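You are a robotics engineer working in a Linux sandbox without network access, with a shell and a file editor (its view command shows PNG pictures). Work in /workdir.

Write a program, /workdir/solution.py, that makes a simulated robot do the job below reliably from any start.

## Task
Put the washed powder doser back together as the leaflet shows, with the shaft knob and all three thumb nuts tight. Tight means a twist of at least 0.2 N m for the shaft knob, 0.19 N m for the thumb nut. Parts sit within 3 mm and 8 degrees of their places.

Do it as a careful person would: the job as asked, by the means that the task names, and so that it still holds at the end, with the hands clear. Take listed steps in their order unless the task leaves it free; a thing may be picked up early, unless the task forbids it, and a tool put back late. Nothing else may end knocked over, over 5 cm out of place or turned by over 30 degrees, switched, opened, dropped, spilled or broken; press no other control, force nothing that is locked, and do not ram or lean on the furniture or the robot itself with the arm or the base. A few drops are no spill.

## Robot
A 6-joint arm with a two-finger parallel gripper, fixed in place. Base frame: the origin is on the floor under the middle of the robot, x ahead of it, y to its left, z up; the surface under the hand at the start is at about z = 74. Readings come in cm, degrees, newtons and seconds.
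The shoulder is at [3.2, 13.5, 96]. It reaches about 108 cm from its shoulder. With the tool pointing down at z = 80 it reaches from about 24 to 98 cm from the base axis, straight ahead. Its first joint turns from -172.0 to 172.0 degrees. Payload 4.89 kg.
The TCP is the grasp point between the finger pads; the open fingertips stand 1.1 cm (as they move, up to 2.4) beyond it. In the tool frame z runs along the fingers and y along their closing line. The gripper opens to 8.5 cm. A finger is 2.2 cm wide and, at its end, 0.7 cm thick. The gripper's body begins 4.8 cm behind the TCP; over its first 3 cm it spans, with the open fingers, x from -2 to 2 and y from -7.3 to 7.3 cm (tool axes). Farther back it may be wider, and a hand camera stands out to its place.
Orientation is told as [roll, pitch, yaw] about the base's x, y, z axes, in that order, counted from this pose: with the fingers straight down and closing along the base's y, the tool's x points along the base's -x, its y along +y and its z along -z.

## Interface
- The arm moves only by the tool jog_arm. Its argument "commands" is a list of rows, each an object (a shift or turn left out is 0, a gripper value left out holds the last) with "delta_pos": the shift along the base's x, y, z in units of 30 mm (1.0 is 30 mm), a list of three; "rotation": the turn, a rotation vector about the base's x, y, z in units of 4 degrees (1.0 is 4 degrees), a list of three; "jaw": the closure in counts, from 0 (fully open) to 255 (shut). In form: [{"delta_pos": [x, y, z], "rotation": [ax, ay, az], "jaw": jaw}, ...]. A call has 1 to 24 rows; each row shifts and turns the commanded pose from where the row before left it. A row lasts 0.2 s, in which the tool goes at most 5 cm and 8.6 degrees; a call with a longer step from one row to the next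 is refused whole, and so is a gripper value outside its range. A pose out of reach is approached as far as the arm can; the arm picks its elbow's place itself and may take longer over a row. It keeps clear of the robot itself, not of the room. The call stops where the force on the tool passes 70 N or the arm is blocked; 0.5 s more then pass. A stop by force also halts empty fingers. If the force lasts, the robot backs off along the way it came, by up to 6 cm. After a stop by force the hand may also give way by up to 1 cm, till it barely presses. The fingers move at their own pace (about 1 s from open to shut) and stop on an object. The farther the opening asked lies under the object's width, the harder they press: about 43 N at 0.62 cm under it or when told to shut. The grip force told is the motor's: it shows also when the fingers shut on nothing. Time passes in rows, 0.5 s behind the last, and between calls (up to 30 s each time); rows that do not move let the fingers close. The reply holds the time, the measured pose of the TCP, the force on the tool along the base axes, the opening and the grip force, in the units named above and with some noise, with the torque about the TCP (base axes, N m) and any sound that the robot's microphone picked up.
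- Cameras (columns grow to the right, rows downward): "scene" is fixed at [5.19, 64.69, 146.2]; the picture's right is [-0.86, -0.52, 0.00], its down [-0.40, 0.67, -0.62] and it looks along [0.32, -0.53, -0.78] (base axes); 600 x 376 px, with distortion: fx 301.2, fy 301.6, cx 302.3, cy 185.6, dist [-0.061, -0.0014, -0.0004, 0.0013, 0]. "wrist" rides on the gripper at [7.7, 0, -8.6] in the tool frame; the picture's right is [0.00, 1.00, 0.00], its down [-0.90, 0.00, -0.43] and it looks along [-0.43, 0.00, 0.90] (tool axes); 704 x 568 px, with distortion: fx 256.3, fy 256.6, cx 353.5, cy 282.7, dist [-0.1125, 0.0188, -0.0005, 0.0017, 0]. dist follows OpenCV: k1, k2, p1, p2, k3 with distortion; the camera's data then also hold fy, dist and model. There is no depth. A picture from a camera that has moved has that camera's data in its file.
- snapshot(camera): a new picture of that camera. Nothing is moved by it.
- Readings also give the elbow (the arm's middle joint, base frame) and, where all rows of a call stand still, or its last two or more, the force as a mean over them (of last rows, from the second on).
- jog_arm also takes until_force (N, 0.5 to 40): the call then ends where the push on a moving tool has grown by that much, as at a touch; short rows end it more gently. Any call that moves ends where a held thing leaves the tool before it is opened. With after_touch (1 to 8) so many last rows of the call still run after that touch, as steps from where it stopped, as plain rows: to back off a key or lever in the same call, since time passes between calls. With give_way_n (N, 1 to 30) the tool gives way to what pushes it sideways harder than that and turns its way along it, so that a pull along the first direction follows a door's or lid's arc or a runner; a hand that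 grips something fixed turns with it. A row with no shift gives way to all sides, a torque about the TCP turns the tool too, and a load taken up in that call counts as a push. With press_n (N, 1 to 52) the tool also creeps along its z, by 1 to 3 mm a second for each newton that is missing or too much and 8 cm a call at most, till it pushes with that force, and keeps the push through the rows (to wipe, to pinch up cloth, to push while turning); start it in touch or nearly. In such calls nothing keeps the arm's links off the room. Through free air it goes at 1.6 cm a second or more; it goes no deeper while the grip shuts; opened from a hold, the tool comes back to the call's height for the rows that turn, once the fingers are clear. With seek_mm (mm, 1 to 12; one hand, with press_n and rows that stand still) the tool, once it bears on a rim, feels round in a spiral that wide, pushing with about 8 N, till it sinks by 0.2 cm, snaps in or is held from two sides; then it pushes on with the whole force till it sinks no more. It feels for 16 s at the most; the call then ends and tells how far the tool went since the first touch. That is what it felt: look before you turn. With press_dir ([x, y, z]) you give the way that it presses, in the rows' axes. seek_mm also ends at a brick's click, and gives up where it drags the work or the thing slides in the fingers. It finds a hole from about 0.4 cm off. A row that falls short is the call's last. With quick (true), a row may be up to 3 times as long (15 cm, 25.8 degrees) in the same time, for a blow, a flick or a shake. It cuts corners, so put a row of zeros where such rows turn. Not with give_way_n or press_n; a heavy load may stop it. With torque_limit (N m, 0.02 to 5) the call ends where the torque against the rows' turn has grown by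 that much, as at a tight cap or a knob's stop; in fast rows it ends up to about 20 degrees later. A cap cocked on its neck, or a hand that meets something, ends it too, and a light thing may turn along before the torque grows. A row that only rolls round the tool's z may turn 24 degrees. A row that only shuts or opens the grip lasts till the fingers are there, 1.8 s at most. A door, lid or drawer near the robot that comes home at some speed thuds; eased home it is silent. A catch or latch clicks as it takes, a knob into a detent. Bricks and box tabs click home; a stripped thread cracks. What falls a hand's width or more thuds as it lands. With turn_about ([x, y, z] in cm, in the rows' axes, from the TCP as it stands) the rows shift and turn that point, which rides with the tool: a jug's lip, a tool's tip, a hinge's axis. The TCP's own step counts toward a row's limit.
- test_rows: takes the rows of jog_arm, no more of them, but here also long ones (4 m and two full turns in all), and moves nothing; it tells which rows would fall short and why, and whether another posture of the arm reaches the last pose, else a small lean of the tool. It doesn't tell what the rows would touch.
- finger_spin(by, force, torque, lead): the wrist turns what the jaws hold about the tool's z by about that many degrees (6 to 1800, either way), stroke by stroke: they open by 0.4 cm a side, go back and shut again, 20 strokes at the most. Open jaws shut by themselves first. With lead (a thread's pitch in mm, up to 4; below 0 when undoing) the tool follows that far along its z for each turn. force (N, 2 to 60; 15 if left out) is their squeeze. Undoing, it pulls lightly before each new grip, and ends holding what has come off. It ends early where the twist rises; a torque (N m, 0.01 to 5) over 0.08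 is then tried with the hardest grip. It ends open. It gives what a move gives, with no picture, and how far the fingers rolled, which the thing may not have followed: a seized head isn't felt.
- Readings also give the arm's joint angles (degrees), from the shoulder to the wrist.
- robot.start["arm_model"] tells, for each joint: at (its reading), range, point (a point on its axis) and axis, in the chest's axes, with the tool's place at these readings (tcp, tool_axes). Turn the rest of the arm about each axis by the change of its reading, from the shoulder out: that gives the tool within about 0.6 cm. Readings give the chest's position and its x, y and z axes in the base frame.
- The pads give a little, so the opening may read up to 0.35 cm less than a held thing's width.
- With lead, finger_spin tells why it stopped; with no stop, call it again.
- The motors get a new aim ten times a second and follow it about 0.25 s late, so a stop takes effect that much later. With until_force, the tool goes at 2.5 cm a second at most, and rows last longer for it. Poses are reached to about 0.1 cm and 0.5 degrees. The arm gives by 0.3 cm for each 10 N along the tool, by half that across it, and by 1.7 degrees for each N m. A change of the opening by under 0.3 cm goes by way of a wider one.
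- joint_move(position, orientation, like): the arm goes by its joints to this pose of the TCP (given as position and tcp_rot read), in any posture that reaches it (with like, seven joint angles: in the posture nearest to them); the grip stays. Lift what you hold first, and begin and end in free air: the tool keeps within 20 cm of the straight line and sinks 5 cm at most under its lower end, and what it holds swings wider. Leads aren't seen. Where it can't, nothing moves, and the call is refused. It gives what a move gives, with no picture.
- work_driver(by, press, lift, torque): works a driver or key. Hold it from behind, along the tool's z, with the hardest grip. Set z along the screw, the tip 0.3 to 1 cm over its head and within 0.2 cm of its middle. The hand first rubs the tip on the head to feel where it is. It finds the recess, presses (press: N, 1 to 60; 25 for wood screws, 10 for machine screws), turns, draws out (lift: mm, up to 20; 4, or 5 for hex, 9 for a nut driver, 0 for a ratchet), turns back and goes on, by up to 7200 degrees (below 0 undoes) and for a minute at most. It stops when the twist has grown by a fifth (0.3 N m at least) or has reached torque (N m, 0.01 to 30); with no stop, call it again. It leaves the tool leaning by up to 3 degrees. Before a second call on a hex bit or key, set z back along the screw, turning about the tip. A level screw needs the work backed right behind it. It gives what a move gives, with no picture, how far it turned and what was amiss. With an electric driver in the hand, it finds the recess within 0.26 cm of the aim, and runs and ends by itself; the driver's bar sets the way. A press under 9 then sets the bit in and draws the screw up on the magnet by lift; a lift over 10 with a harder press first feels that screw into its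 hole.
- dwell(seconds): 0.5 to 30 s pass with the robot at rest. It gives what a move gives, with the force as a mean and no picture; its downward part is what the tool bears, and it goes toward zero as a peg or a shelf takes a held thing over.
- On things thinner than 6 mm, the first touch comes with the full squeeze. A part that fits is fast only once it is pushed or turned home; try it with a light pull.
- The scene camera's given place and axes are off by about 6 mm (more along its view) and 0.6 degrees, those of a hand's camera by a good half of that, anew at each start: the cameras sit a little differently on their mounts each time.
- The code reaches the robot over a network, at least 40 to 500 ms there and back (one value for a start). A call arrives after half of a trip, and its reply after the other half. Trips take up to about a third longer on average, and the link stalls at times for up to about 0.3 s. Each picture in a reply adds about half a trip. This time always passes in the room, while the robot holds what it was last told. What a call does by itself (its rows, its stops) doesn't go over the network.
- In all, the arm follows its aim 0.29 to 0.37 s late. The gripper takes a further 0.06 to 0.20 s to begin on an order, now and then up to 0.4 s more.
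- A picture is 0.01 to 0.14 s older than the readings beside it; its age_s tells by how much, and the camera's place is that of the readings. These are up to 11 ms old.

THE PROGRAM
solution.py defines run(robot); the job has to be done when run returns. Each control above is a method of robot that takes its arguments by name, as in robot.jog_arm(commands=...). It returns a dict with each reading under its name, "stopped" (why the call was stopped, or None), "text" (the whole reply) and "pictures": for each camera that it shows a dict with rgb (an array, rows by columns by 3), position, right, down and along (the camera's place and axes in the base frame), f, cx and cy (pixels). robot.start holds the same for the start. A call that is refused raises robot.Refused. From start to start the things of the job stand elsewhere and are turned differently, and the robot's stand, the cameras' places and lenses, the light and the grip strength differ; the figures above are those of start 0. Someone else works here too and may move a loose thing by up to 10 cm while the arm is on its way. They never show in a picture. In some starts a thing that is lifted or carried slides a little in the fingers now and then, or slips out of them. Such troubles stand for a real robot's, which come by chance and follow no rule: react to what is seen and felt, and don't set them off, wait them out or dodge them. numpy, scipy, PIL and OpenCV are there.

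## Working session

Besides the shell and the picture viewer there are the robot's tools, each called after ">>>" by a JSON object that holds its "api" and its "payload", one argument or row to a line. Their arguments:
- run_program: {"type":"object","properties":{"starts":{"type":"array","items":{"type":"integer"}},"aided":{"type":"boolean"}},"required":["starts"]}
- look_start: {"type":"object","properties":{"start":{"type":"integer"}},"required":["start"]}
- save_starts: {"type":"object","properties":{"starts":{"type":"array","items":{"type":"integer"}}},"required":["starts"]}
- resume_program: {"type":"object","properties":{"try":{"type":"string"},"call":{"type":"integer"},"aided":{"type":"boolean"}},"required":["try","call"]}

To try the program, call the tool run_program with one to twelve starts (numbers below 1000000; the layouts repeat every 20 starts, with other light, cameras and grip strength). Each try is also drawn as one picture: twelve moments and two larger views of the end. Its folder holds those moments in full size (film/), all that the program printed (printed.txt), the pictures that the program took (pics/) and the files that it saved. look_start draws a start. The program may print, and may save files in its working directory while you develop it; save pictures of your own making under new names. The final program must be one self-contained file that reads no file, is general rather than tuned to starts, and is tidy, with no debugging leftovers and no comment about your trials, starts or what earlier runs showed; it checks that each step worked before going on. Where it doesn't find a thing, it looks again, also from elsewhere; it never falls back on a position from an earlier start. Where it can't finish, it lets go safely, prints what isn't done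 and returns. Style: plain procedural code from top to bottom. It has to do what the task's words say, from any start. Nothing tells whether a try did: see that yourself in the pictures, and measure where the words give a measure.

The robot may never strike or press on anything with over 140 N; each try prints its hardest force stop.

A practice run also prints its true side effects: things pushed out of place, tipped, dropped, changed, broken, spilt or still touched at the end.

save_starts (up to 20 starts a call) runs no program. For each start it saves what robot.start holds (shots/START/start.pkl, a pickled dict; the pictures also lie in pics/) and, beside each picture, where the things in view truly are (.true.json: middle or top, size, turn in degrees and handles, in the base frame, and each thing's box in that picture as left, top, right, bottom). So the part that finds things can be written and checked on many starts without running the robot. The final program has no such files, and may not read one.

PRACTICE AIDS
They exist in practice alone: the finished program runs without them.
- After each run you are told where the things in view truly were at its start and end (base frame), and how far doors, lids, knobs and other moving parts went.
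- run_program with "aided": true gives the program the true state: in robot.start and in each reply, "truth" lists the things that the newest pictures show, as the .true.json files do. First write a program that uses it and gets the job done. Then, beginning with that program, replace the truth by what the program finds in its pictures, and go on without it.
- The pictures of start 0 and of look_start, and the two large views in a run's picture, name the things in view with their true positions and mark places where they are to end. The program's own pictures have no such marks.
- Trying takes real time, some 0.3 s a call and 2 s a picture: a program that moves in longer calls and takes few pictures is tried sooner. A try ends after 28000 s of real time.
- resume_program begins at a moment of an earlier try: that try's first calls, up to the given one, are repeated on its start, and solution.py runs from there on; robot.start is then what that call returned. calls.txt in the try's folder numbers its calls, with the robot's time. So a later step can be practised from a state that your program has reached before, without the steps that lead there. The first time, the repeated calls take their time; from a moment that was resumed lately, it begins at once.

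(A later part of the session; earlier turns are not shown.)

```bash
cd /workdir; cat src/d_find.py src/e_move.py
```

```text
# ---------------------------------------------------------------- finding the parts

def hue_band(low, high, least):
    def measure(colour):
        hue, saturation, value = np.moveaxis(cv2.cvtColor(colour, cv2.COLOR_RGB2HSV), -1, 0)
        inside = np.abs(wrap(hue - (low + high) / 2)) < (high - low) / 2
        return inside * ramp(saturation, least - 0.1, least + 0.1) * ramp(value, 30, 50)
    return measure


def black_colour(colour):
    return ramp(colour.max(-1), 55, 35)


def holder_colour(colour):
    return ramp(colour.max(-1), 110, 90) * ramp(greenness(colour), 0.045, 0.025)


def bright_line(colour):
    light = np.log(colour[..., 0] + colour[..., 2] + 30)
    return ramp(light - cv2.GaussianBlur(light, (0, 0), 2.5), 0, 0.15)


COLOURS = {"table": table_colour, "pale": pale_colour, "black": black_colour, "holder": holder_colour,
           "line": bright_line, "blue": hue_band(195, 235, 0.25), "red": hue_band(-20, 20, 0.45),
           "yellow": hue_band(30, 65, 0.38), "green": hue_band(122, 160, 0.5)}

COUNTS = {"lid": 1, "blue disc": 1, "white disc": 1, "screen": 1, "bridge": 1, "wiper": 1,
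          "ring": 1, "nut": 3, "sleeve": 6, "hopper": 1, "knob": 1}
SIDES = {"white disc": 6, "blue disc": 6, "knob": 6, "bridge": 2, "wiper": 1}

# The room that a part takes on the table: all within FEET of its CORES.
FEET = {"lid": 4.7, "blue disc": 7.2, "white disc": 7.2, "screen": 4.2, "bridge": 2.2, "wiper": 0.8,
        "ring": 1.6, "nut": 1.2, "sleeve": 1.6, "hopper": 1.8, "knob": 1.5}
CORES = {**{kind: [(0, 0, 0)] for kind in FEET}, "bridge": [(x, 0, 0) for x in range(-9, 10)],
         "wiper": [(x, 0, 0) for x in range(-3, 4)]}

# For each round part: its colour, and the height and radii of a ring that has this colour all round.
RINGS = {"lid": ("yellow", 0.95, 2.5, 4.5), "blue disc": ("blue", 0.8, 6.5, 7.1),
         "white disc": ("pale", 1.0, 6.5, 7.1), "hopper": ("line", 11.55, 4.3, 4.7),
         "screen": ("pale", 0.3, 2.0, 4.1), "ring": ("red", 1.2, 1.0, 1.55), "nut": ("yellow", 1.5, 0.5, 1.15),
         "sleeve": ("line", 4.6, 1.38, 1.62), "knob": ("black", 2.0, 0.5, 1.35)}


def table_view(view):
    """The view without what the doser's plate hides."""
    rows, columns = view.free.shape
    pixels, free = 8.0 * np.stack(np.meshgrid(range(columns // 8 + 2), range(rows // 8 + 2)), -1), view.free
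    for z in (3.1, 3.9):
        local = place(invert(S.base), on_plane(view, pixels, TABLE + z))
        outside = (np.abs(local[:, :2]) - (8.6, 12.6)).max(1).reshape(pixels.shape[:2])
        free = free * (cv2.warpAffine(outside, 8.0 * np.eye(2, 3), (columns, rows)) > 0)
    return SimpleNamespace(**{**vars(view), "free": free})


def fused(views, grid, z, colour):
    """How much each cell of the level z has this colour, over all views, and where any of them shows it."""
    coarse = grid[0, 0] + 8 * (grid[:len(grid) // 8 + 2, :len(grid) // 8 + 2] - grid[0, 0])
    points = np.dstack([coarse, np.full(coarse.shape[:2], z)])
    total = weight = 0
    for view in views:
        if colour not in view.maps:
            view.maps[colour] = COLOURS[colour](view.colour).astype(np.float32)
        nearness = (30 / np.linalg.norm(points - view.origin, axis=-1)) ** 3
        fine = cv2.warpAffine(np.dstack([project(view, points), nearness]).astype(np.float32),
                              8.0 * np.eye(2, 3), grid.shape[:2])
        share = (sample(view.free, fine[..., :2]) > 0.99) * fine[..., 2]
        total, weight = total + sample(view.maps[colour], fine[..., :2]) * share, weight + share
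    return total / np.maximum(weight, 1e-6), weight > 0


def peaks_of(score, grid, least, spacing, most=12):
    score, found = score.copy(), []
    while len(found) < most and score.max() > least:
        cell = np.unravel_index(score.argmax(), score.shape)
        found.append((float(score[cell]), cell))
        score[np.linalg.norm(grid - grid[cell], axis=-1) < spacing] = 0
    return found


def on_green(views, grid, radius):
    """Near 1 where a thing of this radius would be surrounded by the table."""
    step = grid[0, 1, 0] - grid[0, 0, 0]
    table, seen = fused(views, grid, TABLE, "table")
    far = np.linalg.norm(plan_grid((0, 0), radius + 4, step), axis=-1)
    return ramp(mean_under(table, seen, (far > radius + 0.5) & (far < radius + 4))[0], 0.2, 0.4)


def spot_round(kind, views, middle, half):
    colour, height, inner, outer = RINGS[kind]
    step, least = (0.15, 0.15 if kind == "hopper" else 0.3) if colour == "line" else (0.25, 0.5)
    grid = plan_grid(middle, half, step)
    values, seen = fused(views, grid, TABLE + height, colour)
    stencil = plan_grid((0, 0), step * round((outer + 1.6) / step), step)
    far, sector = np.linalg.norm(stencil, axis=-1), np.degrees(np.arctan2(stencil[..., 1], stencil[..., 0])) // 60
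    band = (far >= inner) & (far <= outer)
    sixths = np.sort([mean_under(values, seen, band & (sector == k))[0] for k in range(-3, 3)], axis=0)
    beside, _ = mean_under(values, seen, (far > outer + 0.5) & (far < outer + 1.5))
    score = (sixths[:3].mean(0) - beside) * on_green(views, grid, outer)
    return [(value, level_pose(*grid[cell], TABLE)) for value, cell in peaks_of(score, grid, least, outer)]


def spot_bridge(views, middle, half):
    grid, stencil = plan_grid(middle, half, 0.5), plan_grid((0, 0), 13.5, 0.5)
    values, seen = fused(views, grid, TABLE + 1, "pale")
    scores = []
    for yaw in range(0, 180, 4):
        u, v = np.moveaxis(np.abs(stencil @ about_z(yaw)[:2, :2]), -1, 0)
        outside = np.maximum(u - 11.6, v - 2.2)
        inside, share = mean_under(values, seen, outside < 0)
        beside, _ = mean_under(values, seen, (outside > 0.2) & (outside < 1.4))
        scores.append((inside - beside) * ramp(share, 0.1, 0.6))
    score, turned = np.max(scores, 0) * on_green(views, grid, 6), np.argmax(scores, 0)
    return [(value, level_pose(*grid[cell], TABLE, 4 * turned[cell]))
            for value, cell in peaks_of(score, grid, 0.4, 8, 3)]


def spot_wiper(views, middle, half):
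    grid = plan_grid(middle, half, 0.25)
    values, _ = fused(views, grid, TABLE + 2.2, "green")
    score = 3 * cv2.GaussianBlur(values, (0, 0), 8) * on_green(views, grid, 4)
    found = []
    for value, cell in peaks_of(score, grid, 0.25, 8, 3):
        near = (np.linalg.norm(grid - grid[cell], axis=-1) < 8) & (values > 0.2)
        _, axes = np.linalg.eigh(np.cov(grid[near].T, aweights=values[near]))
        ends = np.percentile(grid[near] @ axes, [3, 97], axis=0)
        found.append((value, level_pose(*(axes @ ends.mean(0)), TABLE, heading(axes[:, 1]))))
    return found


def spot(kind, views, middle, half):
    """Rough places where a part of this kind seems to stand, the likeliest first, each with its score."""
    if kind in RINGS:
        return spot_round(kind, views, middle, half)
    return (spot_bridge if kind == "bridge" else spot_wiper)(views, middle, half)


def showing(views, point, most):
    """The nearest of the views that show this point."""
    shown = [view for view in views if sample(view.free, project(view, point[None]))[0] > 0.99]
    return sorted(shown, key=lambda view: np.linalg.norm(view.origin - point))[:most]


def table_slack(kind):
    return {"wiper": FREE, "hopper": (1, 1, 0.5, 0, 0, 0)}.get(kind, ON_TABLE)


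def measure(kind, views, rough):
    """The exact pose of a part that was spotted, and the support that the pictures give it."""
    views, guesses = showing(views, rough[0] + UP, 4), [rough]
    if SIDES.get(kind) == 6:
        guesses = [compose(rough, level_pose(0, 0, 0, yaw)) for yaw in (0, 15, 30, 45)]
    if kind == "wiper":
        lies = [((0, 0, 1.0), (0, -13, 0)), ((0, 0, 1.6), (0, 0, 0)), ((0, 0.6, 1.3), (90, 0, 0)),
                ((0, -0.6, 1.3), (-90, 0, 0))]
        guesses = [compose(compose(rough, level_pose(0, 0, 0, yaw)), (np.array(at), turn(roll)))
                   for yaw in (0, 180) for at, roll in lies]
    fits = [fit(views, SHAPES[kind], guess, table_slack(kind), (8, 5, 3, 2, 1.5)) for guess in guesses]
    pose, _, support, _ = max(fits, key=lambda result: result[2])
    return pose, support


def overlap(kind, pose, other):
    """Whether a part in this pose would stand inside the other."""
    core, others = place(pose, CORES[kind]), place(other.pose, CORES[other.kind])
    return np.linalg.norm(core[:, None, :2] - others[:, :2], axis=-1).min() < FEET[kind] + FEET[other.kind] - 0.5


def find_parts(views, middle, half):
    """Adds the parts that are still missed, and that these views show, to the loose ones."""
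    views = [table_view(view) for view in views]
    for kind in COUNTS:
        for _, rough in spot(kind, views, middle, half) if missed(kind) else ():
            if missed(kind) and not any(overlap(kind, rough, part) for part in S.loose):
                pose, support = measure(kind, views, rough)
                if support > 0.5 and not any(overlap(kind, pose, part) for part in S.loose):
                    S.loose.append(SimpleNamespace(kind=kind, pose=pose, support=support))


def missed(kind):
    return COUNTS[kind] - sum(part.kind == kind for part in S.loose + S.fitted)


# ---------------------------------------------------------------- the arm

def note(reply):
    S.p = np.array(reply["position"], float)
    S.R = Rotation.from_euler("xyz", reply["tcp_rot"], degrees=True).as_matrix() @ FINGERS_DOWN
    S.width, S.force, S.joints = reply["width"], np.array(reply["ft_force"], float), reply["joint angles"]
    S.reply = reply
    return reply["stopped"]


def aim_anew():
    S.aim, S.checks = (S.p, S.R), 1


def jog(rows, **options):
    """Runs the rows and keeps count of the commanded pose; returns why they were stopped, or None."""
    for first in range(0, len(rows), 24):
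        stopped = note(S.robot.jog_arm(commands=rows[first:first + 24], **options))
        for step in rows[first:first + 24]:
            S.aim = nudged(S.aim, np.r_[step["delta_pos"], step["rotation"]] * (3, 3, 3, 4, 4, 4))
        if stopped or "press_n" in options or "give_way_n" in options:
            aim_anew()
        if stopped:
            return stopped
    return None


def steady():
    """Sets the count of the commanded pose right by a reading in free air, which scatters around it."""
    error = np.r_[S.p - S.aim[0], turn_vector(S.R @ S.aim[1].T)]
    log("steady", error.round(2), S.checks)  #DBG
    S.checks = 1 if np.abs(error[:3]).max() > 0.35 or np.abs(error[3:]).max() > 1.5 else min(S.checks + 1, 5)
    S.aim = nudged(S.aim, error / S.checks)


def row(shift=(0, 0, 0), rotation=(0, 0, 0)):
    return {"delta_pos": [float(a) / 3 for a in shift], "rotation": [float(a) / 4 for a in rotation]}


def jaw_row(width):
    return {**row(), "jaw": int(np.clip(round((FULL_OPENING - width) * 30), 0, 255))}


def arm_heading(point):
    """The first joint's angle when the wrist stands over this point."""
    offset = point[:2] - S.pivot[:2]
    return heading(offset) - np.degrees(np.arcsin(13.3 / max(np.linalg.norm(offset), 14)))


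def yaw_of(R):
    """The tool's yaw, its lean left aside."""
    M = R @ FINGERS_DOWN
    return np.degrees(np.arctan2(M[1, 0] - M[0, 1], M[0, 0] + M[1, 1]))


def twist(p, R):
    """How far the last joint is from its middle in this pose."""
    return wrap(yaw_of(R) - arm_heading(p - 24.2 * R[:, 2]))


def stretch(p, R):
    """The distance from shoulder to wrist in this pose; the straight arm spans 81.7."""
    wrist = p - 24.2 * R[:, 2]
    across = about_z(arm_heading(wrist))[:, 1]
    link = unit(np.cross(R[:, 2], across))
    return float(np.linalg.norm(wrist - 10 * link - 13.3 * across - S.pivot))


def reachable(p, R, limit=81.0):
    return 19 < stretch(p, R) < limit and abs(twist(p, R)) < 166


def poses_between(start, end, step):
    """The way from pose to pose: round the robot's column, and with the last joint inside its range."""
    (p0, R0), (p1, R1) = start, end
    a0, a1 = p0 - S.pivot, p1 - S.pivot
    swing = wrap(heading(a1) - heading(a0))
    yaw0, yaw1 = yaw_of(R0), yaw_of(R1)
    spin = wrap(yaw1 - yaw0)
    spin += 360 * round((twist(p1, R1) - twist(p0, R0) + swing - spin) / 360)
    lean0 = about_z(-yaw0) @ R0
    lean = turn_vector(about_z(-yaw1) @ R1 @ lean0.T)
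    count = max(1, int(np.ceil(max(np.linalg.norm(p1 - p0) * (1 + abs(swing) / 500) / step,
                                   (abs(spin) + np.linalg.norm(lean)) / 8))))
    poses = []
    for t in np.linspace(0, 1, count + 1):
        p = p0 + t * (p1 - p0)
        if abs(swing) > 40:
            p = S.pivot + about_z(swing * t) @ (a0 + t * (about_z(-swing) @ a1 - a0))
        poses.append((p, about_z(yaw0 + spin * t) @ turn(lean * t) @ lean0))
    return poses


def rows_between(start, end, step):
    poses = poses_between(start, end, step)
    return [row(b[0] - a[0], turn_vector(b[1] @ a[1].T)) for a, b in zip(poses, poses[1:])]


def move(*poses, step=4.0, rest=0, **options):
    """Goes through the poses, pausing at each corner; returns why it was stopped, or None."""
    rows, last = [], S.aim
    for pose in poses:
        rows += ([row()] if rows else []) + rows_between(last, pose, step)
        last = pose
    return jog(rows + [row()] * rest, **options)


def look():
    return make_view(S.robot.snapshot(camera="wrist")["pictures"]["wrist"], S.width)


def camera_at(point, yaw, lean=0.0):
    """The tool pose that puts the camera at this point, drawn toward the robot if that is out of reach."""
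    R = tool_axes(yaw, lean)
    p = np.array(point, float) - R @ CAMERA_IN_TOOL
    inward = unit((S.pivot - p) * [1, 1, 0])
    while stretch(p, R) > 80 and apart(p, S.pivot) > 40:
        p = p + inward
    return p, R
```

```bash
cd /workdir; cat src/f_plan.py src/g_seat.py
```

```text
# ---------------------------------------------------------------- room for the gripper

def lathe(*profile, at=(0, 0)):
    """Points on the skin of a round body, given as (radius, height) pairs."""
    rings = []
    for a, b in zip(np.array(profile, float), profile[1:]):
        for radius, z in np.linspace(a, b, int(np.linalg.norm(b - a) / 0.45) + 2):
            angles = np.linspace(0, 2 * np.pi, int(radius * 18) + 1, endpoint=False)
            rings.append(np.c_[at[0] + radius * np.cos(angles), at[1] + radius * np.sin(angles), z + 0 * angles])
    return np.vstack(rings)


def block(*spans):
    return box_corners(*[np.linspace(low, high, int((high - low) / 0.5) + 2) for low, high in spans])


BODIES = {
    "white disc": lathe((7.2, 0), (7.2, 1), (1.6, 1), (1.6, 2.6), (0, 2.6)),
    "blue disc": lathe((7.2, 0), (7.2, 0.8), (1.6, 0.8), (1.6, 2.2), (0, 2.2)),
    "ring": lathe((1.6, 0), (1.6, 1.2), (1, 1.2)),
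    "sleeve": lathe((1.6, 0), (1.6, 4.6), (1.3, 4.6)),
    "knob": lathe((1.3, 0), (1.64, 1), (1.64, 2.2), (0, 2.2)),
    "nut": lathe((1.2, 0), (1.2, 1.6), (0, 1.6)),
    "wiper": np.r_[block((-4.35, 4.35), (-1.1, 1.1), (0, 1.2)), block((0.4, 4), (-0.15, 0.15), (-1.2, 0))],
    "bridge": block((-11.6, 11.6), (-2.2, 2.2), (0, 1)),
    "hopper": lathe((1.6, 0), (1.6, 2.9), (2, 2.9), (4.6, 7), (4.6, 11.3), (4.3, 11.3)),
    "screen": lathe((4.2, 0), (4.2, 0.5), (0.7, 0.5), (0.7, 3), (0, 3)),
    "lid": lathe((4.7, 0), (4.7, 1), (1.05, 1), (1.05, 3.1), (0, 3.1)),
    "doser": np.vstack([
        block((-8.5, 8.5), (-12.5, 12.5), (3.6, 4)), lathe((7.4, 4.5), (0.9, 4.5), (0.9, 10.4), (0.4, 11.6)),
        lathe((1, 4), (1, 10.3), (0.4, 12.7), at=WIPER_POST),
        *[lathe((0.8, 4), (0.8, 11.2), (0.4, 11.2), (0.4, 13.2), at=at) for at in BRIDGE_POSTS],
        *[lathe((0.9, 0), (0.9, 3.5), at=at) for at in rectangle(7.2, 11.2)]]),
}


def solid(mask, size):
    return cv2.morphologyEx(mask.astype(np.uint8), cv2.MORPH_OPEN, np.ones((size, size))) > 0


def map_fixtures(views):
    """Notes the table's outline, and points on the black holders and on the leaflet behind the doser."""
    views, points = [table_view(view) for view in views], []
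    local = plan_grid((0, 0), 68, 0.4)
    grid = S.base[0][:2] + local @ S.base[1][:2, :2].T
    table, seen = fused(views, grid, TABLE, "table")
    S.table = Delaunay(cv2.convexHull(grid[solid(table > 0.7, 12)].astype(np.float32))[:, 0])
    vacant = cv2.erode((S.table.find_simplex(grid) >= 0).astype(np.uint8), np.ones((15, 15))) > 0
    for part in S.loose:
        for core in place(part.pose, CORES[part.kind]) if part.kind != "wiper" else ():
            vacant &= np.linalg.norm(grid - core[:2], axis=-1) > FEET[part.kind] + 0.6
    for z in TABLE + np.arange(0.6, 3.7, 0.5):
        black = solid((fused(views, grid, z, "holder")[0] > 0.8) & vacant, 3)
        points.append(np.c_[grid[black], np.full(black.sum(), z)])
    leaflet = solid((cv2.medianBlur(table, 5) < 0.4) & seen & (local[..., 0] > 9), 24)
    for strip, line in zip(leaflet[::3], local[::3]):
        if strip.any() and abs(line[0, 1]) < 62:
            u, v = line[strip.argmax()]
            points.append(place(S.base, [(u + 0.45 * z + back, v, z)
                                         for z in range(28) for back in range(0, 28 - z, 2)]))
    S.fixtures = np.vstack(points)


def obstacles(but=None):
    things = [place(part.pose, BODIES[part.kind]) for part in S.loose + S.fitted if part is not but]
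    return np.vstack([place(S.base, BODIES["doser"]), S.fixtures, *things])


def around(points, middle, radius):
    return points[np.linalg.norm(points[:, :2] - middle[:2], axis=1) < radius]


def gripper_boxes(width, opening):
    """The gripper between two openings, as boxes (low and high corner) on one side of the tool."""
    inner, outer, tip = width / 2, opening / 2, tip_depth(width)
    return np.array([[(-1.1, inner, -30), (1.1, outer + 0.8, tip)],
                     [(-1.35, inner, -30), (1.35, outer + 1.5, tip - 1.5)],
                     [(-1.95, inner, -30), (1.95, outer + 3.05, tip - 3.6)],
                     [(-2, 0, -30), (2, min(outer + 4.5, 7.3), -4.8)],
                     [(-3.9, 0, -30), (3.9, 4.3, -6.3)],
                     [(0, 0, -30), (10.2, 2.3, -7.3)]])


def clearance(tool, boxes, points):
    """The least gap between the gripper and these points as it comes straight down into this pose."""
    lowest = min(place(tool, box_corners(*box.T) * [1, side, 1])[:, 2].min() for box in boxes[1:] for side in (1, -1))
    gap = lowest - TABLE
    for rise in (0, 1.2, 2.5, 4, 6) if tool[1][2, 2] > -0.995 else (0,):
        local = (points - tool[0] - rise * UP) @ tool[1]
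        local[:, 1] = np.abs(local[:, 1])
        local = local[(local[:, 2] < 4.5) & (local[:, 1] < 9.5) & (np.abs(local[:, 0] - 3) < 9.5)]
        for low, high in boxes if len(local) else ():
            beyond = np.maximum(low - local, local - high)
            gap = min(gap, (np.linalg.norm(np.maximum(beyond, 0), axis=1) + np.minimum(beyond.max(1), 0)).min())
    return gap


def above(pose, height):
    return pose[0] + height * UP, pose[1]


# For each part: the width that the fingers close on, and the height of their tips over the part's foot.
GRIPS = {"white disc": (3.2, 1.25), "blue disc": (3.2, 1.0), "ring": (3.2, 0.2), "sleeve": (3.2, 3.3),
         "knob": (3.4, 0.9), "nut": (2.4, 0.45), "wiper": (2.2, 0.25), "bridge": (0.96, 0.2),
         "hopper": (0.45, 8.8), "screen": (1.36, 1.3), "lid": (2.1, 1.35)}


SCREWED = ("knob", "nut")


def grip_spots(kind):
    """Where on a part the fingers may close: x, y, the tool's yaw, and what speaks against it."""
    yaws = range(0, 360, 60 if kind == "knob" else 15)
    if kind == "bridge":
        return [(0, y, yaw, 0) for y in (-1.72, 1.72) for yaw in (0, 180)]
    if kind == "wiper":
        return [(x, 0, yaw, 0.04 * abs(x)) for x in (-2, -1, 0, 1, 2, 3) for yaw in (0, 180)]
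    if kind == "hopper":
        return [(*about_z(yaw)[:2, 1] * side, yaw, 0) for yaw in yaws for side in (-4.38, 4.38)]
    return [(*about_z(yaw)[:2, 0] * off, yaw, 0.3 * abs(off)) for yaw in yaws
            for off in ((0,) if kind in SCREWED else (0, -0.55, 0.55))]


def grips(kind):
    """The tool's poses in the part's frame that grip it, each with what speaks against it."""
    width, height = GRIPS[kind]
    for lean in (0,) if kind in SCREWED else (0, -12, 12, -24, 24, -36, 36):
        edge = 0.7 * np.clip(lean / 25, -1, 1)
        for x, y, yaw, cost in grip_spots(kind):
            R = tool_axes(yaw, lean)
            z = height + (1.1 - abs(edge)) * np.sin(np.radians(abs(lean)))
            yield (np.array([x, y, z]) - R @ (edge, 0, tip_depth(width)), R), cost + 0.008 * abs(lean)


def alike(kind, seat):
    """The poses in which a part sits the same as in this one."""
    count = 24 if kind == "knob" else SIDES.get(kind, 24)
    return [compose(seat, level_pose(0, 0, 0, 360 * k / count)) for k in range(count)]


def plan_setting(kind, grip, seat, points):
    """The best way to set a part that is held in this grip on its seat: its rating and the part's pose."""
    width, best = GRIPS[kind][0], (-np.inf, None)
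    for pose in alike(kind, seat):
        tool = compose(pose, grip)
        if reachable(*tool) and reachable(*above(tool, ENTRIES[kind] + 1)):
            gap = clearance(tool, gripper_boxes(width, width + 0.55), points)
            rating = min(gap, 0.5) + 3 * min(gap - 0.1, 0) - 0.0005 * abs(twist(*tool) - 160 * (kind in SCREWED))
            best = max(best, (rating, pose), key=lambda option: option[0])
    return best


def plan_grip(part, seat):
    """The grip with the most room both on the table and at the seat: its rating and the grip."""
    width = GRIPS[part.kind][0]
    boxes, points = gripper_boxes(width, width + SPARE), obstacles(part)
    here, there = around(points, part.pose[0], 26), around(points, seat[0], 22)
    here, there = here[here[:, 2] > TABLE + 0.1], there[there[:, 2] > seat[0][2] - 1.5]
    options, best = [], (-np.inf, None)
    for grip, cost in grips(part.kind):
        tool = compose(part.pose, grip)
        if reachable(*tool) and reachable(*above(tool, 6)) and cost < 0.75 - max([o[0] for o in options] + [-9]) + 0.3:
            gap = clearance(tool, boxes, here)
            options.append((min(gap, 0.75) + 3 * min(gap - 0.1, 0) - cost - 0.0005 * abs(twist(*tool)), grip))
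    for rating, grip in sorted(options, key=lambda option: -option[0]):
        if rating + 0.35 < best[0]:
            break
        best = max(best, (rating + plan_setting(part.kind, grip, seat, there)[0], grip), key=lambda option: option[0])
    return best


def way_out(part):
    """The least level shift that takes a part clear of what hangs over it."""
    body, points = place(part.pose, BODIES[part.kind]), around(obstacles(part), part.pose[0], 24)
    beside = cKDTree(points)
    overhead = cKDTree(points[points[:, 2] > body[:, 2].max() + 0.3][:, :2].reshape(-1, 2))
    room = min(0.3, beside.query(body)[0].min()) - 0.05
    for length in np.arange(0, 9, 0.75):
        for way in [about_z(angle)[:, 0] for angle in range(0, 360, 20)] if length else [0 * UP]:
            if overhead.query((body + length * way)[:, :2], distance_upper_bound=0.55)[0].min() > 0.55 and all(
                    beside.query(body + t * way, distance_upper_bound=1)[0].min() > room
                    for t in np.arange(0.4, length + 0.4, 0.4)):
                return length * way
    return 0 * UP


# ---------------------------------------------------------------- where the parts belong

ORDER = (["white disc", "ring"] + ["sleeve"] * 6
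         + ["blue disc", "knob", "wiper", "nut", "bridge", "nut", "nut", "hopper", "screen", "lid"])

# How far over its seat a part first meets the doser.
ENTRIES = {"white disc": 7.2, "ring": 4.6, "sleeve": 1.0, "blue disc": 3.4, "knob": 1.2, "wiper": 2.4,
           "nut": 1.2, "bridge": 2.0, "hopper": 2.9, "screen": 4.0, "lid": 0.7}


def fitted(kind):
    return [part for part in S.fitted if part.kind == kind]


def seat_of(kind):
    """The pose in which the next part of this kind belongs."""
    done = len(fitted(kind))
    if kind == "sleeve":
        return compose(fitted("white disc")[0].pose, level_pose(*POCKETS[done], 0))
    if kind == "blue disc":
        return above(fitted("white disc")[0].pose, 3.8)
    if kind in ("screen", "lid"):
        return above(fitted("hopper")[0].pose, 7.4 if kind == "screen" else 10.6)
    if kind == "nut":
        return compose(S.base, level_pose(*(WIPER_POST, *BRIDGE_POSTS)[done], 12.2 if done else 11.5))
    return compose(S.base, {
        "white disc": level_pose(0, 0, 4.6), "ring": level_pose(0, 0, 7.2), "knob": level_pose(0, 0, 10.6),
        "wiper": level_pose(WIPER_POST[0], WIPER_POST[1] + WIPER_HOLE, 10.3, -90),
        "bridge": level_pose(*HOPPER_SEAT, 11.2, 90), "hopper": level_pose(*HOPPER_SEAT, 9.3)}[kind])
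```

```bash
cd /workdir; cat src/h_hand.py src/z_run.py; cat tmp/dbg.py; cat tmp/dev.py; cat tmp/show.py
```

```text
# ---------------------------------------------------------------- getting about

def pulled_in(pose):
    """The pose, drawn toward the robot till it is in reach."""
    p, R = pose
    while stretch(p, R) > 80.8 and apart(p, S.pivot) > 40:
        p = p + 0.3 * unit((S.pivot - p) * [1, 1, 0])
    return p, R


def hang(R):
    """How far the fingertips or what they hold reach under the TCP."""
    if S.held is None:
        return 3.0
    return max(3.0, -(place(invert(S.grip), BODIES[S.held.kind]) @ R.T)[:, 2].min())


def travel(goal):
    """Goes to the goal over the top of everything on the table, and comes to rest there."""
    start, corners = S.aim, []
    if apart(S.p, goal[0]) > 1.5 or np.linalg.norm(turn_vector(goal[1] @ S.R.T)) > 8:
        top = max([TABLE + 13.2] + [place(part.pose, BODIES[part.kind])[:, 2].max() for part in S.fitted])
        height = top + 1.5 + max(hang(S.R), hang(goal[1]))
        boxes, tall = gripper_boxes(0, S.width), S.fixtures[S.fixtures[:, 2] > TABLE + 10]
        for height in np.arange(height, max(height, TABLE + 32) + 4, 4):
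            ends = [pulled_in(above(pose, max(0, height - pose[0][2]))) for pose in (start, goal)]
            if all(clearance(pose, boxes, around(tall, pose[0], 20)) > 1 for pose in poses_between(*ends, 3)[1:-1]):
                break
        corners = [pose for pose, end in zip(ends, (start, goal)) if pose[0][2] > end[0][2] + 0.3]
    stopped = move(*corners, goal, rest=2)
    if stopped:
        raise Hitch(f"the arm was stopped: {stopped}")
    steady()


def lower(depth, force, pace=0.5):
    """Sinks straight down by depth, or till it meets this force."""
    count, (p, R), checks = max(1, int(np.ceil(depth / pace))), S.aim, S.checks
    stopped = jog([row((0, 0, -depth / count))] * count, until_force=force)
    if stopped:
        S.aim, S.checks = (np.r_[p[:2], S.p[2]], R), checks
    return stopped


def open_to(width):
    if abs(S.width - width) > 0.1:
        jog([jaw_row(width)])


# ---------------------------------------------------------------- taking a part

def height_of(kind):
    return BODIES[kind][:, 2].max()


def remeasure(part, views):
    """Measures a loose part anew; False if it isn't where it was."""
    if height_of(part.kind) < 4:
        views = [table_view(view) for view in views]
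    pose, _, support, count = fit(views, SHAPES[part.kind], part.pose, table_slack(part.kind), (7, 4, 2.5, 1.5))
    log("remeasure", part.kind, (pose[0] - part.pose[0]).round(2), turn_vector(pose[1] @ part.pose[1].T).round(1), round(support, 2), count)  #DBG
    if support > 0.4:
        part.pose = pose
    return support > 0.4


def in_tool(view):
    """The view with its camera told in the tool's frame."""
    origin, axes = compose(invert(view.tool), (view.origin, view.axes))
    return SimpleNamespace(**{**vars(view), "origin": origin, "axes": axes})


def take(part, seat):
    """Grips a loose part and lifts it clear."""
    kind, views = part.kind, []
    width, height = GRIPS[kind]
    rating, grip = plan_grip(part, seat)
    log("take", kind, part.pose[0].round(1), "rating", round(rating, 2), "grip", grip[0].round(2), round(yaw_of(grip[1])), round(tilt_of(grip[1] @ FINGERS_DOWN)))  #DBG
    clear = height_of(kind) - height
    if kind == "wiper":
        for side in (-70, 70):
            yaw = yaw_of(compose(part.pose, grip)[1]) + side
            travel(camera_at(part.pose[0] + about_z(yaw) @ (-5, 0, 25), yaw))
            views.append(look())
    for rise in (clear + 11, clear + 2.5):
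        travel(pulled_in(above(compose(part.pose, grip), rise)))
        open_to(width + SPARE)
        views.append(look())
        if not remeasure(part, views[::-1]):
            raise Hitch(f"the {kind} is no longer where it was")
    tool = compose(part.pose, grip)
    travel(above(tool, clear + 0.6))
    stopped = lower(S.aim[0][2] - tool[0][2], 6)
    log("down", bool(stopped), (S.p - tool[0]).round(2), S.force)  #DBG
    jog([jaw_row(0)])
    jog([row()] * 2)
    log("shut", S.width, S.reply["finger_force"], (S.p - tool[0]).round(2), S.force)  #DBG
    view = look()
    if kind != "wiper":
        remeasure(part, [view])
    S.held, S.grip = part, compose(invert(part.pose), view.tool)
    log("grip", (S.grip[0] - grip[0]).round(2), turn_vector(S.grip[1] @ grip[1].T).round(1))  #DBG
    shift = way_out(part)
    if shift.any():
        log("way out", shift.round(1))  #DBG
        move(above(S.aim, 0.3), (S.aim[0] + 0.3 * UP + shift, S.aim[1]), step=0.8)
    move(above(S.aim, 3.5), step=1.2, rest=2)
    log("lifted", S.width, S.force, S.reply["wrist_torque"])  #DBG
    S.loose = [other for other in S.loose if other is not part]


def check_in_hand(view):
    pose, _, support, count = fit([in_tool(view)], SHAPES[S.held.kind], invert(S.grip), (0.3, 0.3, 0.3, 0, 3, 3), (7, 4, 2.5, 1.5))
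    log("in hand", (pose[0] - invert(S.grip)[0]).round(3), turn_vector(pose[1] @ S.grip[1]).round(2), round(support, 2), count, "w", S.width)  #DBG


# ---------------------------------------------------------------- fitting it

def measure_stack(views):
    """Measures how the white disc is turned, by its empty pockets and the sleeves in the others."""
    disc, filled = fitted("white disc")[0], len(fitted("sleeve"))
    form = shape(*[circle(1.645, 0.1, 0.9, PALE, at, True) for at in POCKETS[filled:]],
                 *[circle(radius, 4.57, 4.57, LIGHT, at, radius < 1.5) for at in POCKETS[:filled] for radius in (1.6, 1.37)])
    pose, _, support, count = fit(views, form, disc.pose, (0.1, 0.1, 0, 0, 0, 3), (5, 3, 2, 1.5))
    log("stack", place(invert(S.base), pose[0]).round(2), round(heading(pose[1][:, 0]) - heading(S.base[1][:, 0]), 2), round(support, 2), count)  #DBG
    if support > 0.4:
        disc.pose = disc.pose[0], pose[1]


def roll_rows(angle, pace):
    """Rows that turn the tool about its own axis, clockwise from above."""
    count = max(1, int(np.ceil(abs(angle) / pace)))
    return [row(rotation=S.aim[1][:, 2] * angle / count)] * count


def screw(kind, tool):
    def tell(what, stopped=None):  #DBG
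        log(what, str(stopped)[:60], (S.p - tool[0]).round(2), round(twist(S.p, S.R)), S.reply.get("mean force", S.force), S.reply["wrist_torque"], S.width, S.reply.get("heard", ""))  #DBG
    look()
    move(above(S.aim, -0.1), rest=2)
    tell("back")  #DBG
    tell("roll", jog(roll_rows(300, 15) + [row()] * 2))  #DBG
    aim = S.aim
    tell("pull", jog([row((0, 0, 0.1))] * 5, until_force=4))  #DBG
    S.aim = np.r_[aim[0][:2], S.p[2]], aim[1]
    for _ in range(14):
        jog([jaw_row(GRIPS[kind][0] + 1.0)] + roll_rows(twist(*S.aim) - 160, 23) + [row((0, 0, -0.1)), row(), row()])
        steady()
        move((np.r_[tool[0][:2], S.aim[0][2]], S.aim[1]))
        jog([jaw_row(0)])
        stopped = jog(roll_rows(315, 15) + [row()] * 2, torque_limit=0.12)
        tell("roll", stopped)  #DBG
        if stopped or S.width < 1:
            break
    look()
    if twist(*S.aim) < -100:
        jog([jaw_row(GRIPS[kind][0] + 1.0)] + roll_rows(twist(*S.aim), 23) + [jaw_row(0)])
    for k in range(8 if len(fitted("nut")) < 2 else 22):
        jog(roll_rows(3, 3) + [row()] * 3)
        tell("more")  #DBG
        if len(fitted("nut")) < 2 and S.reply["wrist_torque"][2] > 0.3 or S.reply["wrist_torque"][2] < -0.3 and len(fitted("nut")) < 2:
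            break
    if len(fitted("nut")) == 0:
        for k in range(10):
            jog(roll_rows(-2, 2) + [row()] * 3)
            tell("undo")  #DBG
        tell("again", jog(roll_rows(60, 2) + [row()] * 2, torque_limit=0.3))  #DBG
    jog([jaw_row(GRIPS[kind][0] + 1.0)])
    look()


def put(seat):
    part, kind = S.held, S.held.kind
    rating, seat = plan_setting(kind, S.grip, seat, around(obstacles(), seat[0], 22))
    tool = compose(seat, S.grip)
    log("put", kind, round(rating, 2), seat[0].round(2))  #DBG
    travel(above(tool, ENTRIES[kind] + 1.6))
    check_in_hand(look())
    travel(above(tool, ENTRIES[kind] + 0.7))
    stopped = lower(ENTRIES[kind] + 1.2, 4 if kind in SCREWED else 8, 0.3)
    log("lowered", bool(stopped), (S.p - tool[0]).round(2), S.force, S.reply["wrist_torque"])  #DBG
    if kind in SCREWED:
        screw(kind, tool)
    else:
        if S.p[2] - tool[0][2] > 0.2:
            look()
            stopped = lower(S.p[2] - tool[0][2] + 0.8, 16, 0.15)
            log("pushed", bool(stopped), (S.p - tool[0]).round(2), S.force, S.reply["wrist_torque"])  #DBG
        if S.p[2] - tool[0][2] > 0.2:
            jog([row()] * 3, press_n=12, seek_mm=3, press_dir=[0, 0, -1])
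            log("seek", (S.p - tool[0]).round(2), S.force, S.reply["text"][:400])  #DBG
        look()
        open_to(GRIPS[kind][0] + 0.55)
    part.pose, S.held = seat, None
    S.fitted.append(part)
    move(pulled_in(above(S.aim, 7)), step=1.5, rest=2)
    steady()
    view = look()
    pose, _, support, count = fit([view], SHAPES[kind], seat, (0.3, 0.3, 0.3, 0, 0, 3), (7, 4, 2.5, 1.5))
    log("seated", (pose[0] - seat[0]).round(2), turn_vector(pose[1] @ seat[1].T).round(2), round(support, 2), count)  #DBG
    if kind == "white disc":
        part.pose = seat_of(kind)
    if kind in ("white disc", "ring", "sleeve"):
        measure_stack([view])


# ---------------------------------------------------------------- the job

def shoot(pose):
    move(pose, rest=2)
    steady()
    return look()


def survey():
    """Finds the doser, sets the hand camera right by it, and finds the parts around it."""
    pictures = S.robot.start["pictures"]
    views = [make_view(pictures["scene"]), make_view(pictures["wrist"], S.width)]
    _, base = max((spot_doser(view, (55, -10), 62) for view in views), key=lambda found: found[0])
    bearing = heading(base[0] - S.pivot)
    move((np.r_[S.p[:2], 113], S.R))
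    views = [shoot(camera_at(base[0] + about_z(bearing) @ (-12, 0, 47), bearing))]
    _, base = spot_doser(views[0], base[0], 45)
    if base[1][:, 0] @ (base[0] - S.pivot) < 0:
        base = base[0], base[1] @ about_z(180)
    yaw = heading(base[1][:, 0])
    for u, v in ((-20, -45), (2, -45), (2, -15), (-20, -15), (-20, 15), (-20, 42), (0, 42), (0, 15)):
        views.append(shoot(camera_at(place(base, (u, v, 32)), yaw)))
    for side, back, lean in ((-110, 4, 0), (-60, 13, 25), (0, 4, 0), (60, 13, 25), (110, 4, 0)):
        views.append(shoot(camera_at(place(base, about_z(side) @ (-back, 0, 25)), yaw + side, lean)))
    S.base, S.mount, support, _ = fit(views, SHAPES["doser"], base, (1, 1, 0, 0, 0, 3), (16, 12, 8, 5, 3, 2, 1.5), (0.5,) * 6)
    log("base", S.base[0].round(2), heading(S.base[1][:, 0]).round(2), S.mount.round(3), round(support, 2))  #DBG
    S.calibrated = True
    for view in views:
        view.free = free_of_gripper(view)
    find_parts(views, S.base[0], 66)
    log("missed", {kind: missed(kind) for kind in COUNTS if missed(kind)})  #DBG
    map_fixtures(views)


def run(robot):
    S.robot, S.mount, S.calibrated = robot, np.zeros(6), False
    S.loose, S.fitted, S.held = [], [], None
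    S.pivot = np.add(robot.start["arm_model"]["point"][0], robot.start["chest position"]) if not RESUME else None
    note(robot.start)
    aim_anew()
    if not restore():  #DBG
        survey()
    for kind in ORDER[10:]:
        checkpoint()  #DBG
        seat = seat_of(kind)
        part = min((part for part in S.loose if part.kind == kind), key=lambda part: apart(part.pose[0], S.pivot))
        try:
            take(part, seat)
        except (Hitch, TypeError) as hitch:
            log("HITCH", hitch)
            S.fitted.append(SimpleNamespace(kind=kind, pose=seat))
            S.loose.remove(part) if False else None
            continue
        put(seat)
    checkpoint()  #DBG


# ---- development hooks
import pickle, base64, traceback, os
np.set_printoptions(suppress=True, linewidth=200)
CALLS = [CALL0]; SHOTS = []; LAST = [""]
def log(*a):
    LAST[0] = " ".join(map(str, a))
    with open("log.txt", "a") as f: f.write(f"[{CALLS[0]} t{S.reply['time_s']:.0f} p{len(SHOTS)}] " + LAST[0].replace("\n", " | ") + "\n")
def state():
    return {k: v for k, v in vars(S).items() if k not in ("robot", "reply", "p", "R", "width", "force", "joints")}
def checkpoint():
    pickle.dump(state(), open(f"state_{CALLS[0]}.pkl", "wb")); log("CHECKPOINT", len(S.fitted))
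def restore():
    if RESUME: vars(S).update(pickle.loads(base64.b64decode(RESUME)))
    return bool(RESUME)
class Spy:
    def __init__(self, robot): self.r = robot; self.start = robot.start; self.Refused = robot.Refused
    def __getattr__(self, name):
        def call(**kw):
            reply = getattr(self.r, name)(**kw); CALLS[0] += 1
            if name == "snapshot":
                for cam, pic in reply["pictures"].items():
                    SHOTS.append(dict(cam=cam, pic={**pic, "rgb": cv2.imencode(".png", pic["rgb"])[1]}, width=S.width, call=CALLS[0], truth=reply.get("truth"),
                        held=getattr(S.held, "kind", None), grip=getattr(S, "grip", None), mount=S.mount, p=S.p, R=S.R))
                    pickle.dump(SHOTS[-1], open(f"shot_{len(SHOTS):03d}.pkl", "wb")); SHOTS[-1] = None
            with open("trace.txt", "a") as f:
                f.write(f"{CALLS[0]} {name} {len(kw.get('commands', []))} { {k: v for k, v in kw.items() if k != 'commands'} } " + reply["text"].replace("\n", " | ") + "\n")
            return reply
        return call
_run = run
def run(robot):
    try: _run(Spy(robot))
    except Exception:
        log("EXC", traceback.format_exc()); print(traceback.format_exc()[-400:])
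import sys, glob, pickle, json, types, time
import numpy as np, cv2
np.set_printoptions(suppress=True,precision=3,linewidth=200)
src=''.join(open(f).read() for f in sorted(glob.glob('/workdir/src/[a-y]_*.py')))
open('/workdir/tmp/cat.py','w').write(src)
exec(compile(src,'/workdir/tmp/cat.py','exec'))
S.mount=np.zeros(6); S.calibrated=False
def load(i): return pickle.load(open(f'/workdir/shots/{i}/start.pkl','rb'))
def truth(i):
    seen={}
    for c in ['scene','wrist']:
        for t in json.load(open(f'/workdir/shots/{i}/pics/000_{c}.true.json'))['things']: seen[(t['name'],tuple(t['centre']))]=t
    return list(seen.values())
def sheet(ims,cols,name='/workdir/tmp/v.png'):
    ims=[np.clip(i,0,255).astype(np.uint8) for i in ims]
    h=max(i.shape[0] for i in ims); w=max(i.shape[1] for i in ims)
    ims=[cv2.copyMakeBorder(i,0,h-i.shape[0],0,w-i.shape[1],cv2.BORDER_CONSTANT) for i in ims]
    while len(ims)%cols: ims.append(np.zeros_like(ims[0]))
    cv2.imwrite(name,np.vstack([np.hstack(ims[k:k+cols]) for k in range(0,len(ims),cols)])[:,:,::-1])
S.pivot=np.array([6.,0,96])
def survey(i):
    f=sorted(glob.glob(f'/workdir/runs/*_start{i}/survey.pkl'))[-1]
    return pickle.load(open(f,'rb'))
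def draw(v,items,s=1,crop=None):
    im=cv2.resize(np.clip(255*(v.image/255)**.8,0,255).astype(np.uint8),None,fx=s,fy=s,interpolation=cv2.INTER_CUBIC)
    for form,pose in items:
        for q in visible_edges(v,form,pose,S.mount)[1]: cv2.circle(im,tuple(((q+.5)*s*16-8).astype(int)),int(8*min(s,2)),(255,0,255),-1,cv2.LINE_AA,4)
    if crop is not None:
        x,y,h=crop; im=cv2.getRectSubPix(im,(int(2*h*s),int(2*h*s)),(float(x*s),float(y*s)))
    return im
CAL=pickle.load(open('/workdir/tmp/cal.pkl','rb'))
NAMES={'white dosing disc':'white disc','blue dosing disc':'blue disc','dosing sleeve':'sleeve','spacer ring':'ring','powder wiper':'wiper','hopper bridge':'bridge','steel hopper':'hopper','lump screen':'screen','hopper lid':'lid','shaft knob':'knob','thumb nut':'nut'}
def setup(i):
    base,out=survey(i)
    S.base,S.mount=CAL[i]; S.calibrated=True
    views=[make_view(o['pic'],o['r']['width']) for o in out]
    seen={}
    for o in out:
        for t in o['truth'] or []:
            if t['name'] in NAMES: seen[(t['name'],round(t['centre'][0]),round(t['centre'][1]))]=t
    return views,list(seen.values())
def shot(run,k):
    d=pickle.load(open(glob.glob(f'/workdir/runs/{run}*/shot_{k:03d}.pkl')[0],'rb'))
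    S.mount=d['mount']; S.calibrated=True
    v=make_view({**d['pic'],'rgb':cv2.imdecode(d['pic']['rgb'],1)},d['width'] if d['cam']=='wrist' else None); v.d=d
    return v
def state(run,k=-1):
    f=sorted(glob.glob(f'/workdir/runs/{run}*/state_*.pkl'),key=lambda f:int(f.split('_')[-1][:-4]))[k]
    vars(S).update(pickle.load(open(f,'rb')))
exec(open('/workdir/tmp/dev.py').read())
# show.py run k1 k2 ... : crops of shots with the gripper mask's outline
run=sys.argv[1]; ims=[]
for k in sys.argv[2:]:
    if '_' in k: run=k; continue
    v=shot(run,int(k)); im=np.ascontiguousarray(draw(v,[]))
    if v.on_wrist: cv2.drawContours(im,cv2.findContours(v.free.astype(np.uint8),cv2.RETR_LIST,cv2.CHAIN_APPROX_NONE)[0],-1,(255,120,0),1); im=im[:480,92:612].copy()
    cv2.putText(im,k,(5,20),0,.7,(255,0,255),2); ims.append(im)
sheet(ims,min(len(ims),4 if len(ims)>6 else 3))
```

```bash
cd /workdir; ls runs | tail -30; ls runs/012_start1* | head -30; cat tmp/t11.py tmp/t15.py tmp/t3.py
```

```text
002_start1
003_start0
004_start4
005_start4
006_start18
007_start0
007_start1
007_start12
007_start13
007_start15
007_start2
007_start7
007_start8
007_start9
008_start13
008_start4
009_start4
010_start0
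010_start13
010_start4
010_start7
011_start0
012_start1
012_start13
012_start15
012_start4
012_start7
012_start9
runs/012_start1:
calls.txt
film
film.png
log.txt
pics
printed.txt
shot_001.pkl
shot_002.pkl
shot_003.pkl
shot_004.pkl
shot_005.pkl
shot_006.pkl
shot_007.pkl
shot_008.pkl
shot_009.pkl
shot_010.pkl
shot_011.pkl
shot_012.pkl
shot_013.pkl
shot_014.pkl
shot_015.pkl
shot_016.pkl
shot_017.pkl
shot_018.pkl
shot_019.pkl
shot_020.pkl
shot_021.pkl
shot_022.pkl
shot_023.pkl
exec(open('/workdir/tmp/dev.py').read())
ims=[]
for i in map(int,sys.argv[2:]):
    views,T=setup(i)
    S.base,S.mount,_,_=fit(views,SHAPES['doser'],S.base,(1,1,0,0,0,1),mount_slack=(.5,)*6)
    S.loose=[];S.fitted=[]
    find_parts(views,S.base[0],66)
    t0=time.time(); map_fixtures(views); t1=time.time()
    pickle.dump(dict(vars(S)),open(f'tmp/S{i}.pkl','wb'))
    P=place(invert(S.base),obstacles()); P=P[np.argsort(P[:,2])]
    im=np.full((400,660,3),255,np.uint8); col=cv2.applyColorMap(np.clip(np.sqrt(np.maximum(P[:,2],0)/27)*255,0,255).astype(np.uint8)[:,None],cv2.COLORMAP_TURBO)[:,0,::-1]
    for p,c in zip(P,col): cv2.circle(im,(int(330-p[1]*5),int(220-p[0]*5)),1,tuple(map(int,c)),-1)
    cv2.putText(im,str(i),(5,20),0,.7,(0,0,0)); ims.append(im)
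    s=f'start {i} {t1-t0:.1f}s { {k:missed(k) for k in COUNTS if missed(k)} }'
    for kind in ORDER:
        t0=time.time(); seat=seat_of(kind)
        c=[(plan_grip(p,seat),p) for p in S.loose if p.kind==kind][:1]
        (r,g),p=c[0]
        w=way_out(p)
        if g is None: s+=f' {kind}:NONE'; p.pose=seat
        else:
            lean=tilt_of(g[1]@FINGERS_DOWN)
            if r<0.8 or lean>1 or w.any(): s+=f' | {kind}: r{r:.2f} lean{lean:.0f} out{np.linalg.norm(w):.1f} {time.time()-t0:.1f}s'
            p.pose=plan_setting(kind,g,seat,around(obstacles(p),seat[0],22))[1]
        S.loose=[q for q in S.loose if q is not p]; S.fitted.append(p)
    print(s,flush=True)
sheet(ims,1,sys.argv[1])
exec(open('/workdir/tmp/dev.py').read())
B=pickle.load(open('/workdir/tmp/bases.pkl','rb')); print(type(B))
for i in range(20):
    st=load(i); S.pivot=np.add(st['arm_model']['point'][0],st['chest position'])
    b=CAL[i][0] if i in CAL else B[i]
    b=b if len(b)==2 and hasattr(b[1],'shape') and b[1].shape==(3,3) else b[1]
    if b[1][:,0]@(b[0]-S.pivot)<0: b=b[0],b[1]@about_z(180)
    R=tool_axes(0)
    print(i,S.pivot,b[0].round(1),round(heading(b[1][:,0])),[round(stretch(place(b,(*at,z)),R),1) for at,z in((BRIDGE_POSTS[0],15),(BRIDGE_POSTS[0],17.5),(BRIDGE_POSTS[1],15),(BRIDGE_POSTS[1],17.5),(WIPER_POST,17),(HOPPER_SEAT,26),((0,0),17))], 'parts',round(max(stretch(np.r_[t['centre'][:2],77],R) for t in truth(i) if t['name'] in NAMES),1))
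exec(open('/workdir/tmp/dev.py').read())
for i in map(int,sys.argv[1:]):
    views,T=setup(i)
    S.base,S.mount,_,_=fit(views,SHAPES['doser'],S.base,(1,1,0,0,0,1),mount_slack=(.5,)*6)
    S.loose=[];S.fitted=[]
    t0=time.time()
    find_parts(views,S.base[0],66)
    print('start',i,round(time.time()-t0,1),{k:missed(k) for k in COUNTS if missed(k)})
    for p in S.loose:
        c=[t for t in T if NAMES[t['name']]==p.kind]
        if not c: print('  ',p.kind,p.pose[0].round(2),round(p.support,2)); continue
        t=min(c,key=lambda t:apart(p.pose[0],t['centre']))
        d=p.pose[0]-np.r_[t['centre'][:2],t['foot_top_z'][0]]
        if p.kind=='wiper': d=p.pose[0]-t['centre']
        y=wrap(heading(p.pose[1][:,0])-t['yaw']-(30 if SIDES.get(p.kind)==6 else 0),360/SIDES[p.kind]) if p.kind in SIDES else 0
        if p.kind!='nut' or abs(d).max()<1: print(f'   {p.kind}:{d.round(2)} y{y:.1f} t{tilt_of(p.pose[1]):.0f} s{p.support:.2f}',end=';')
    print()
```

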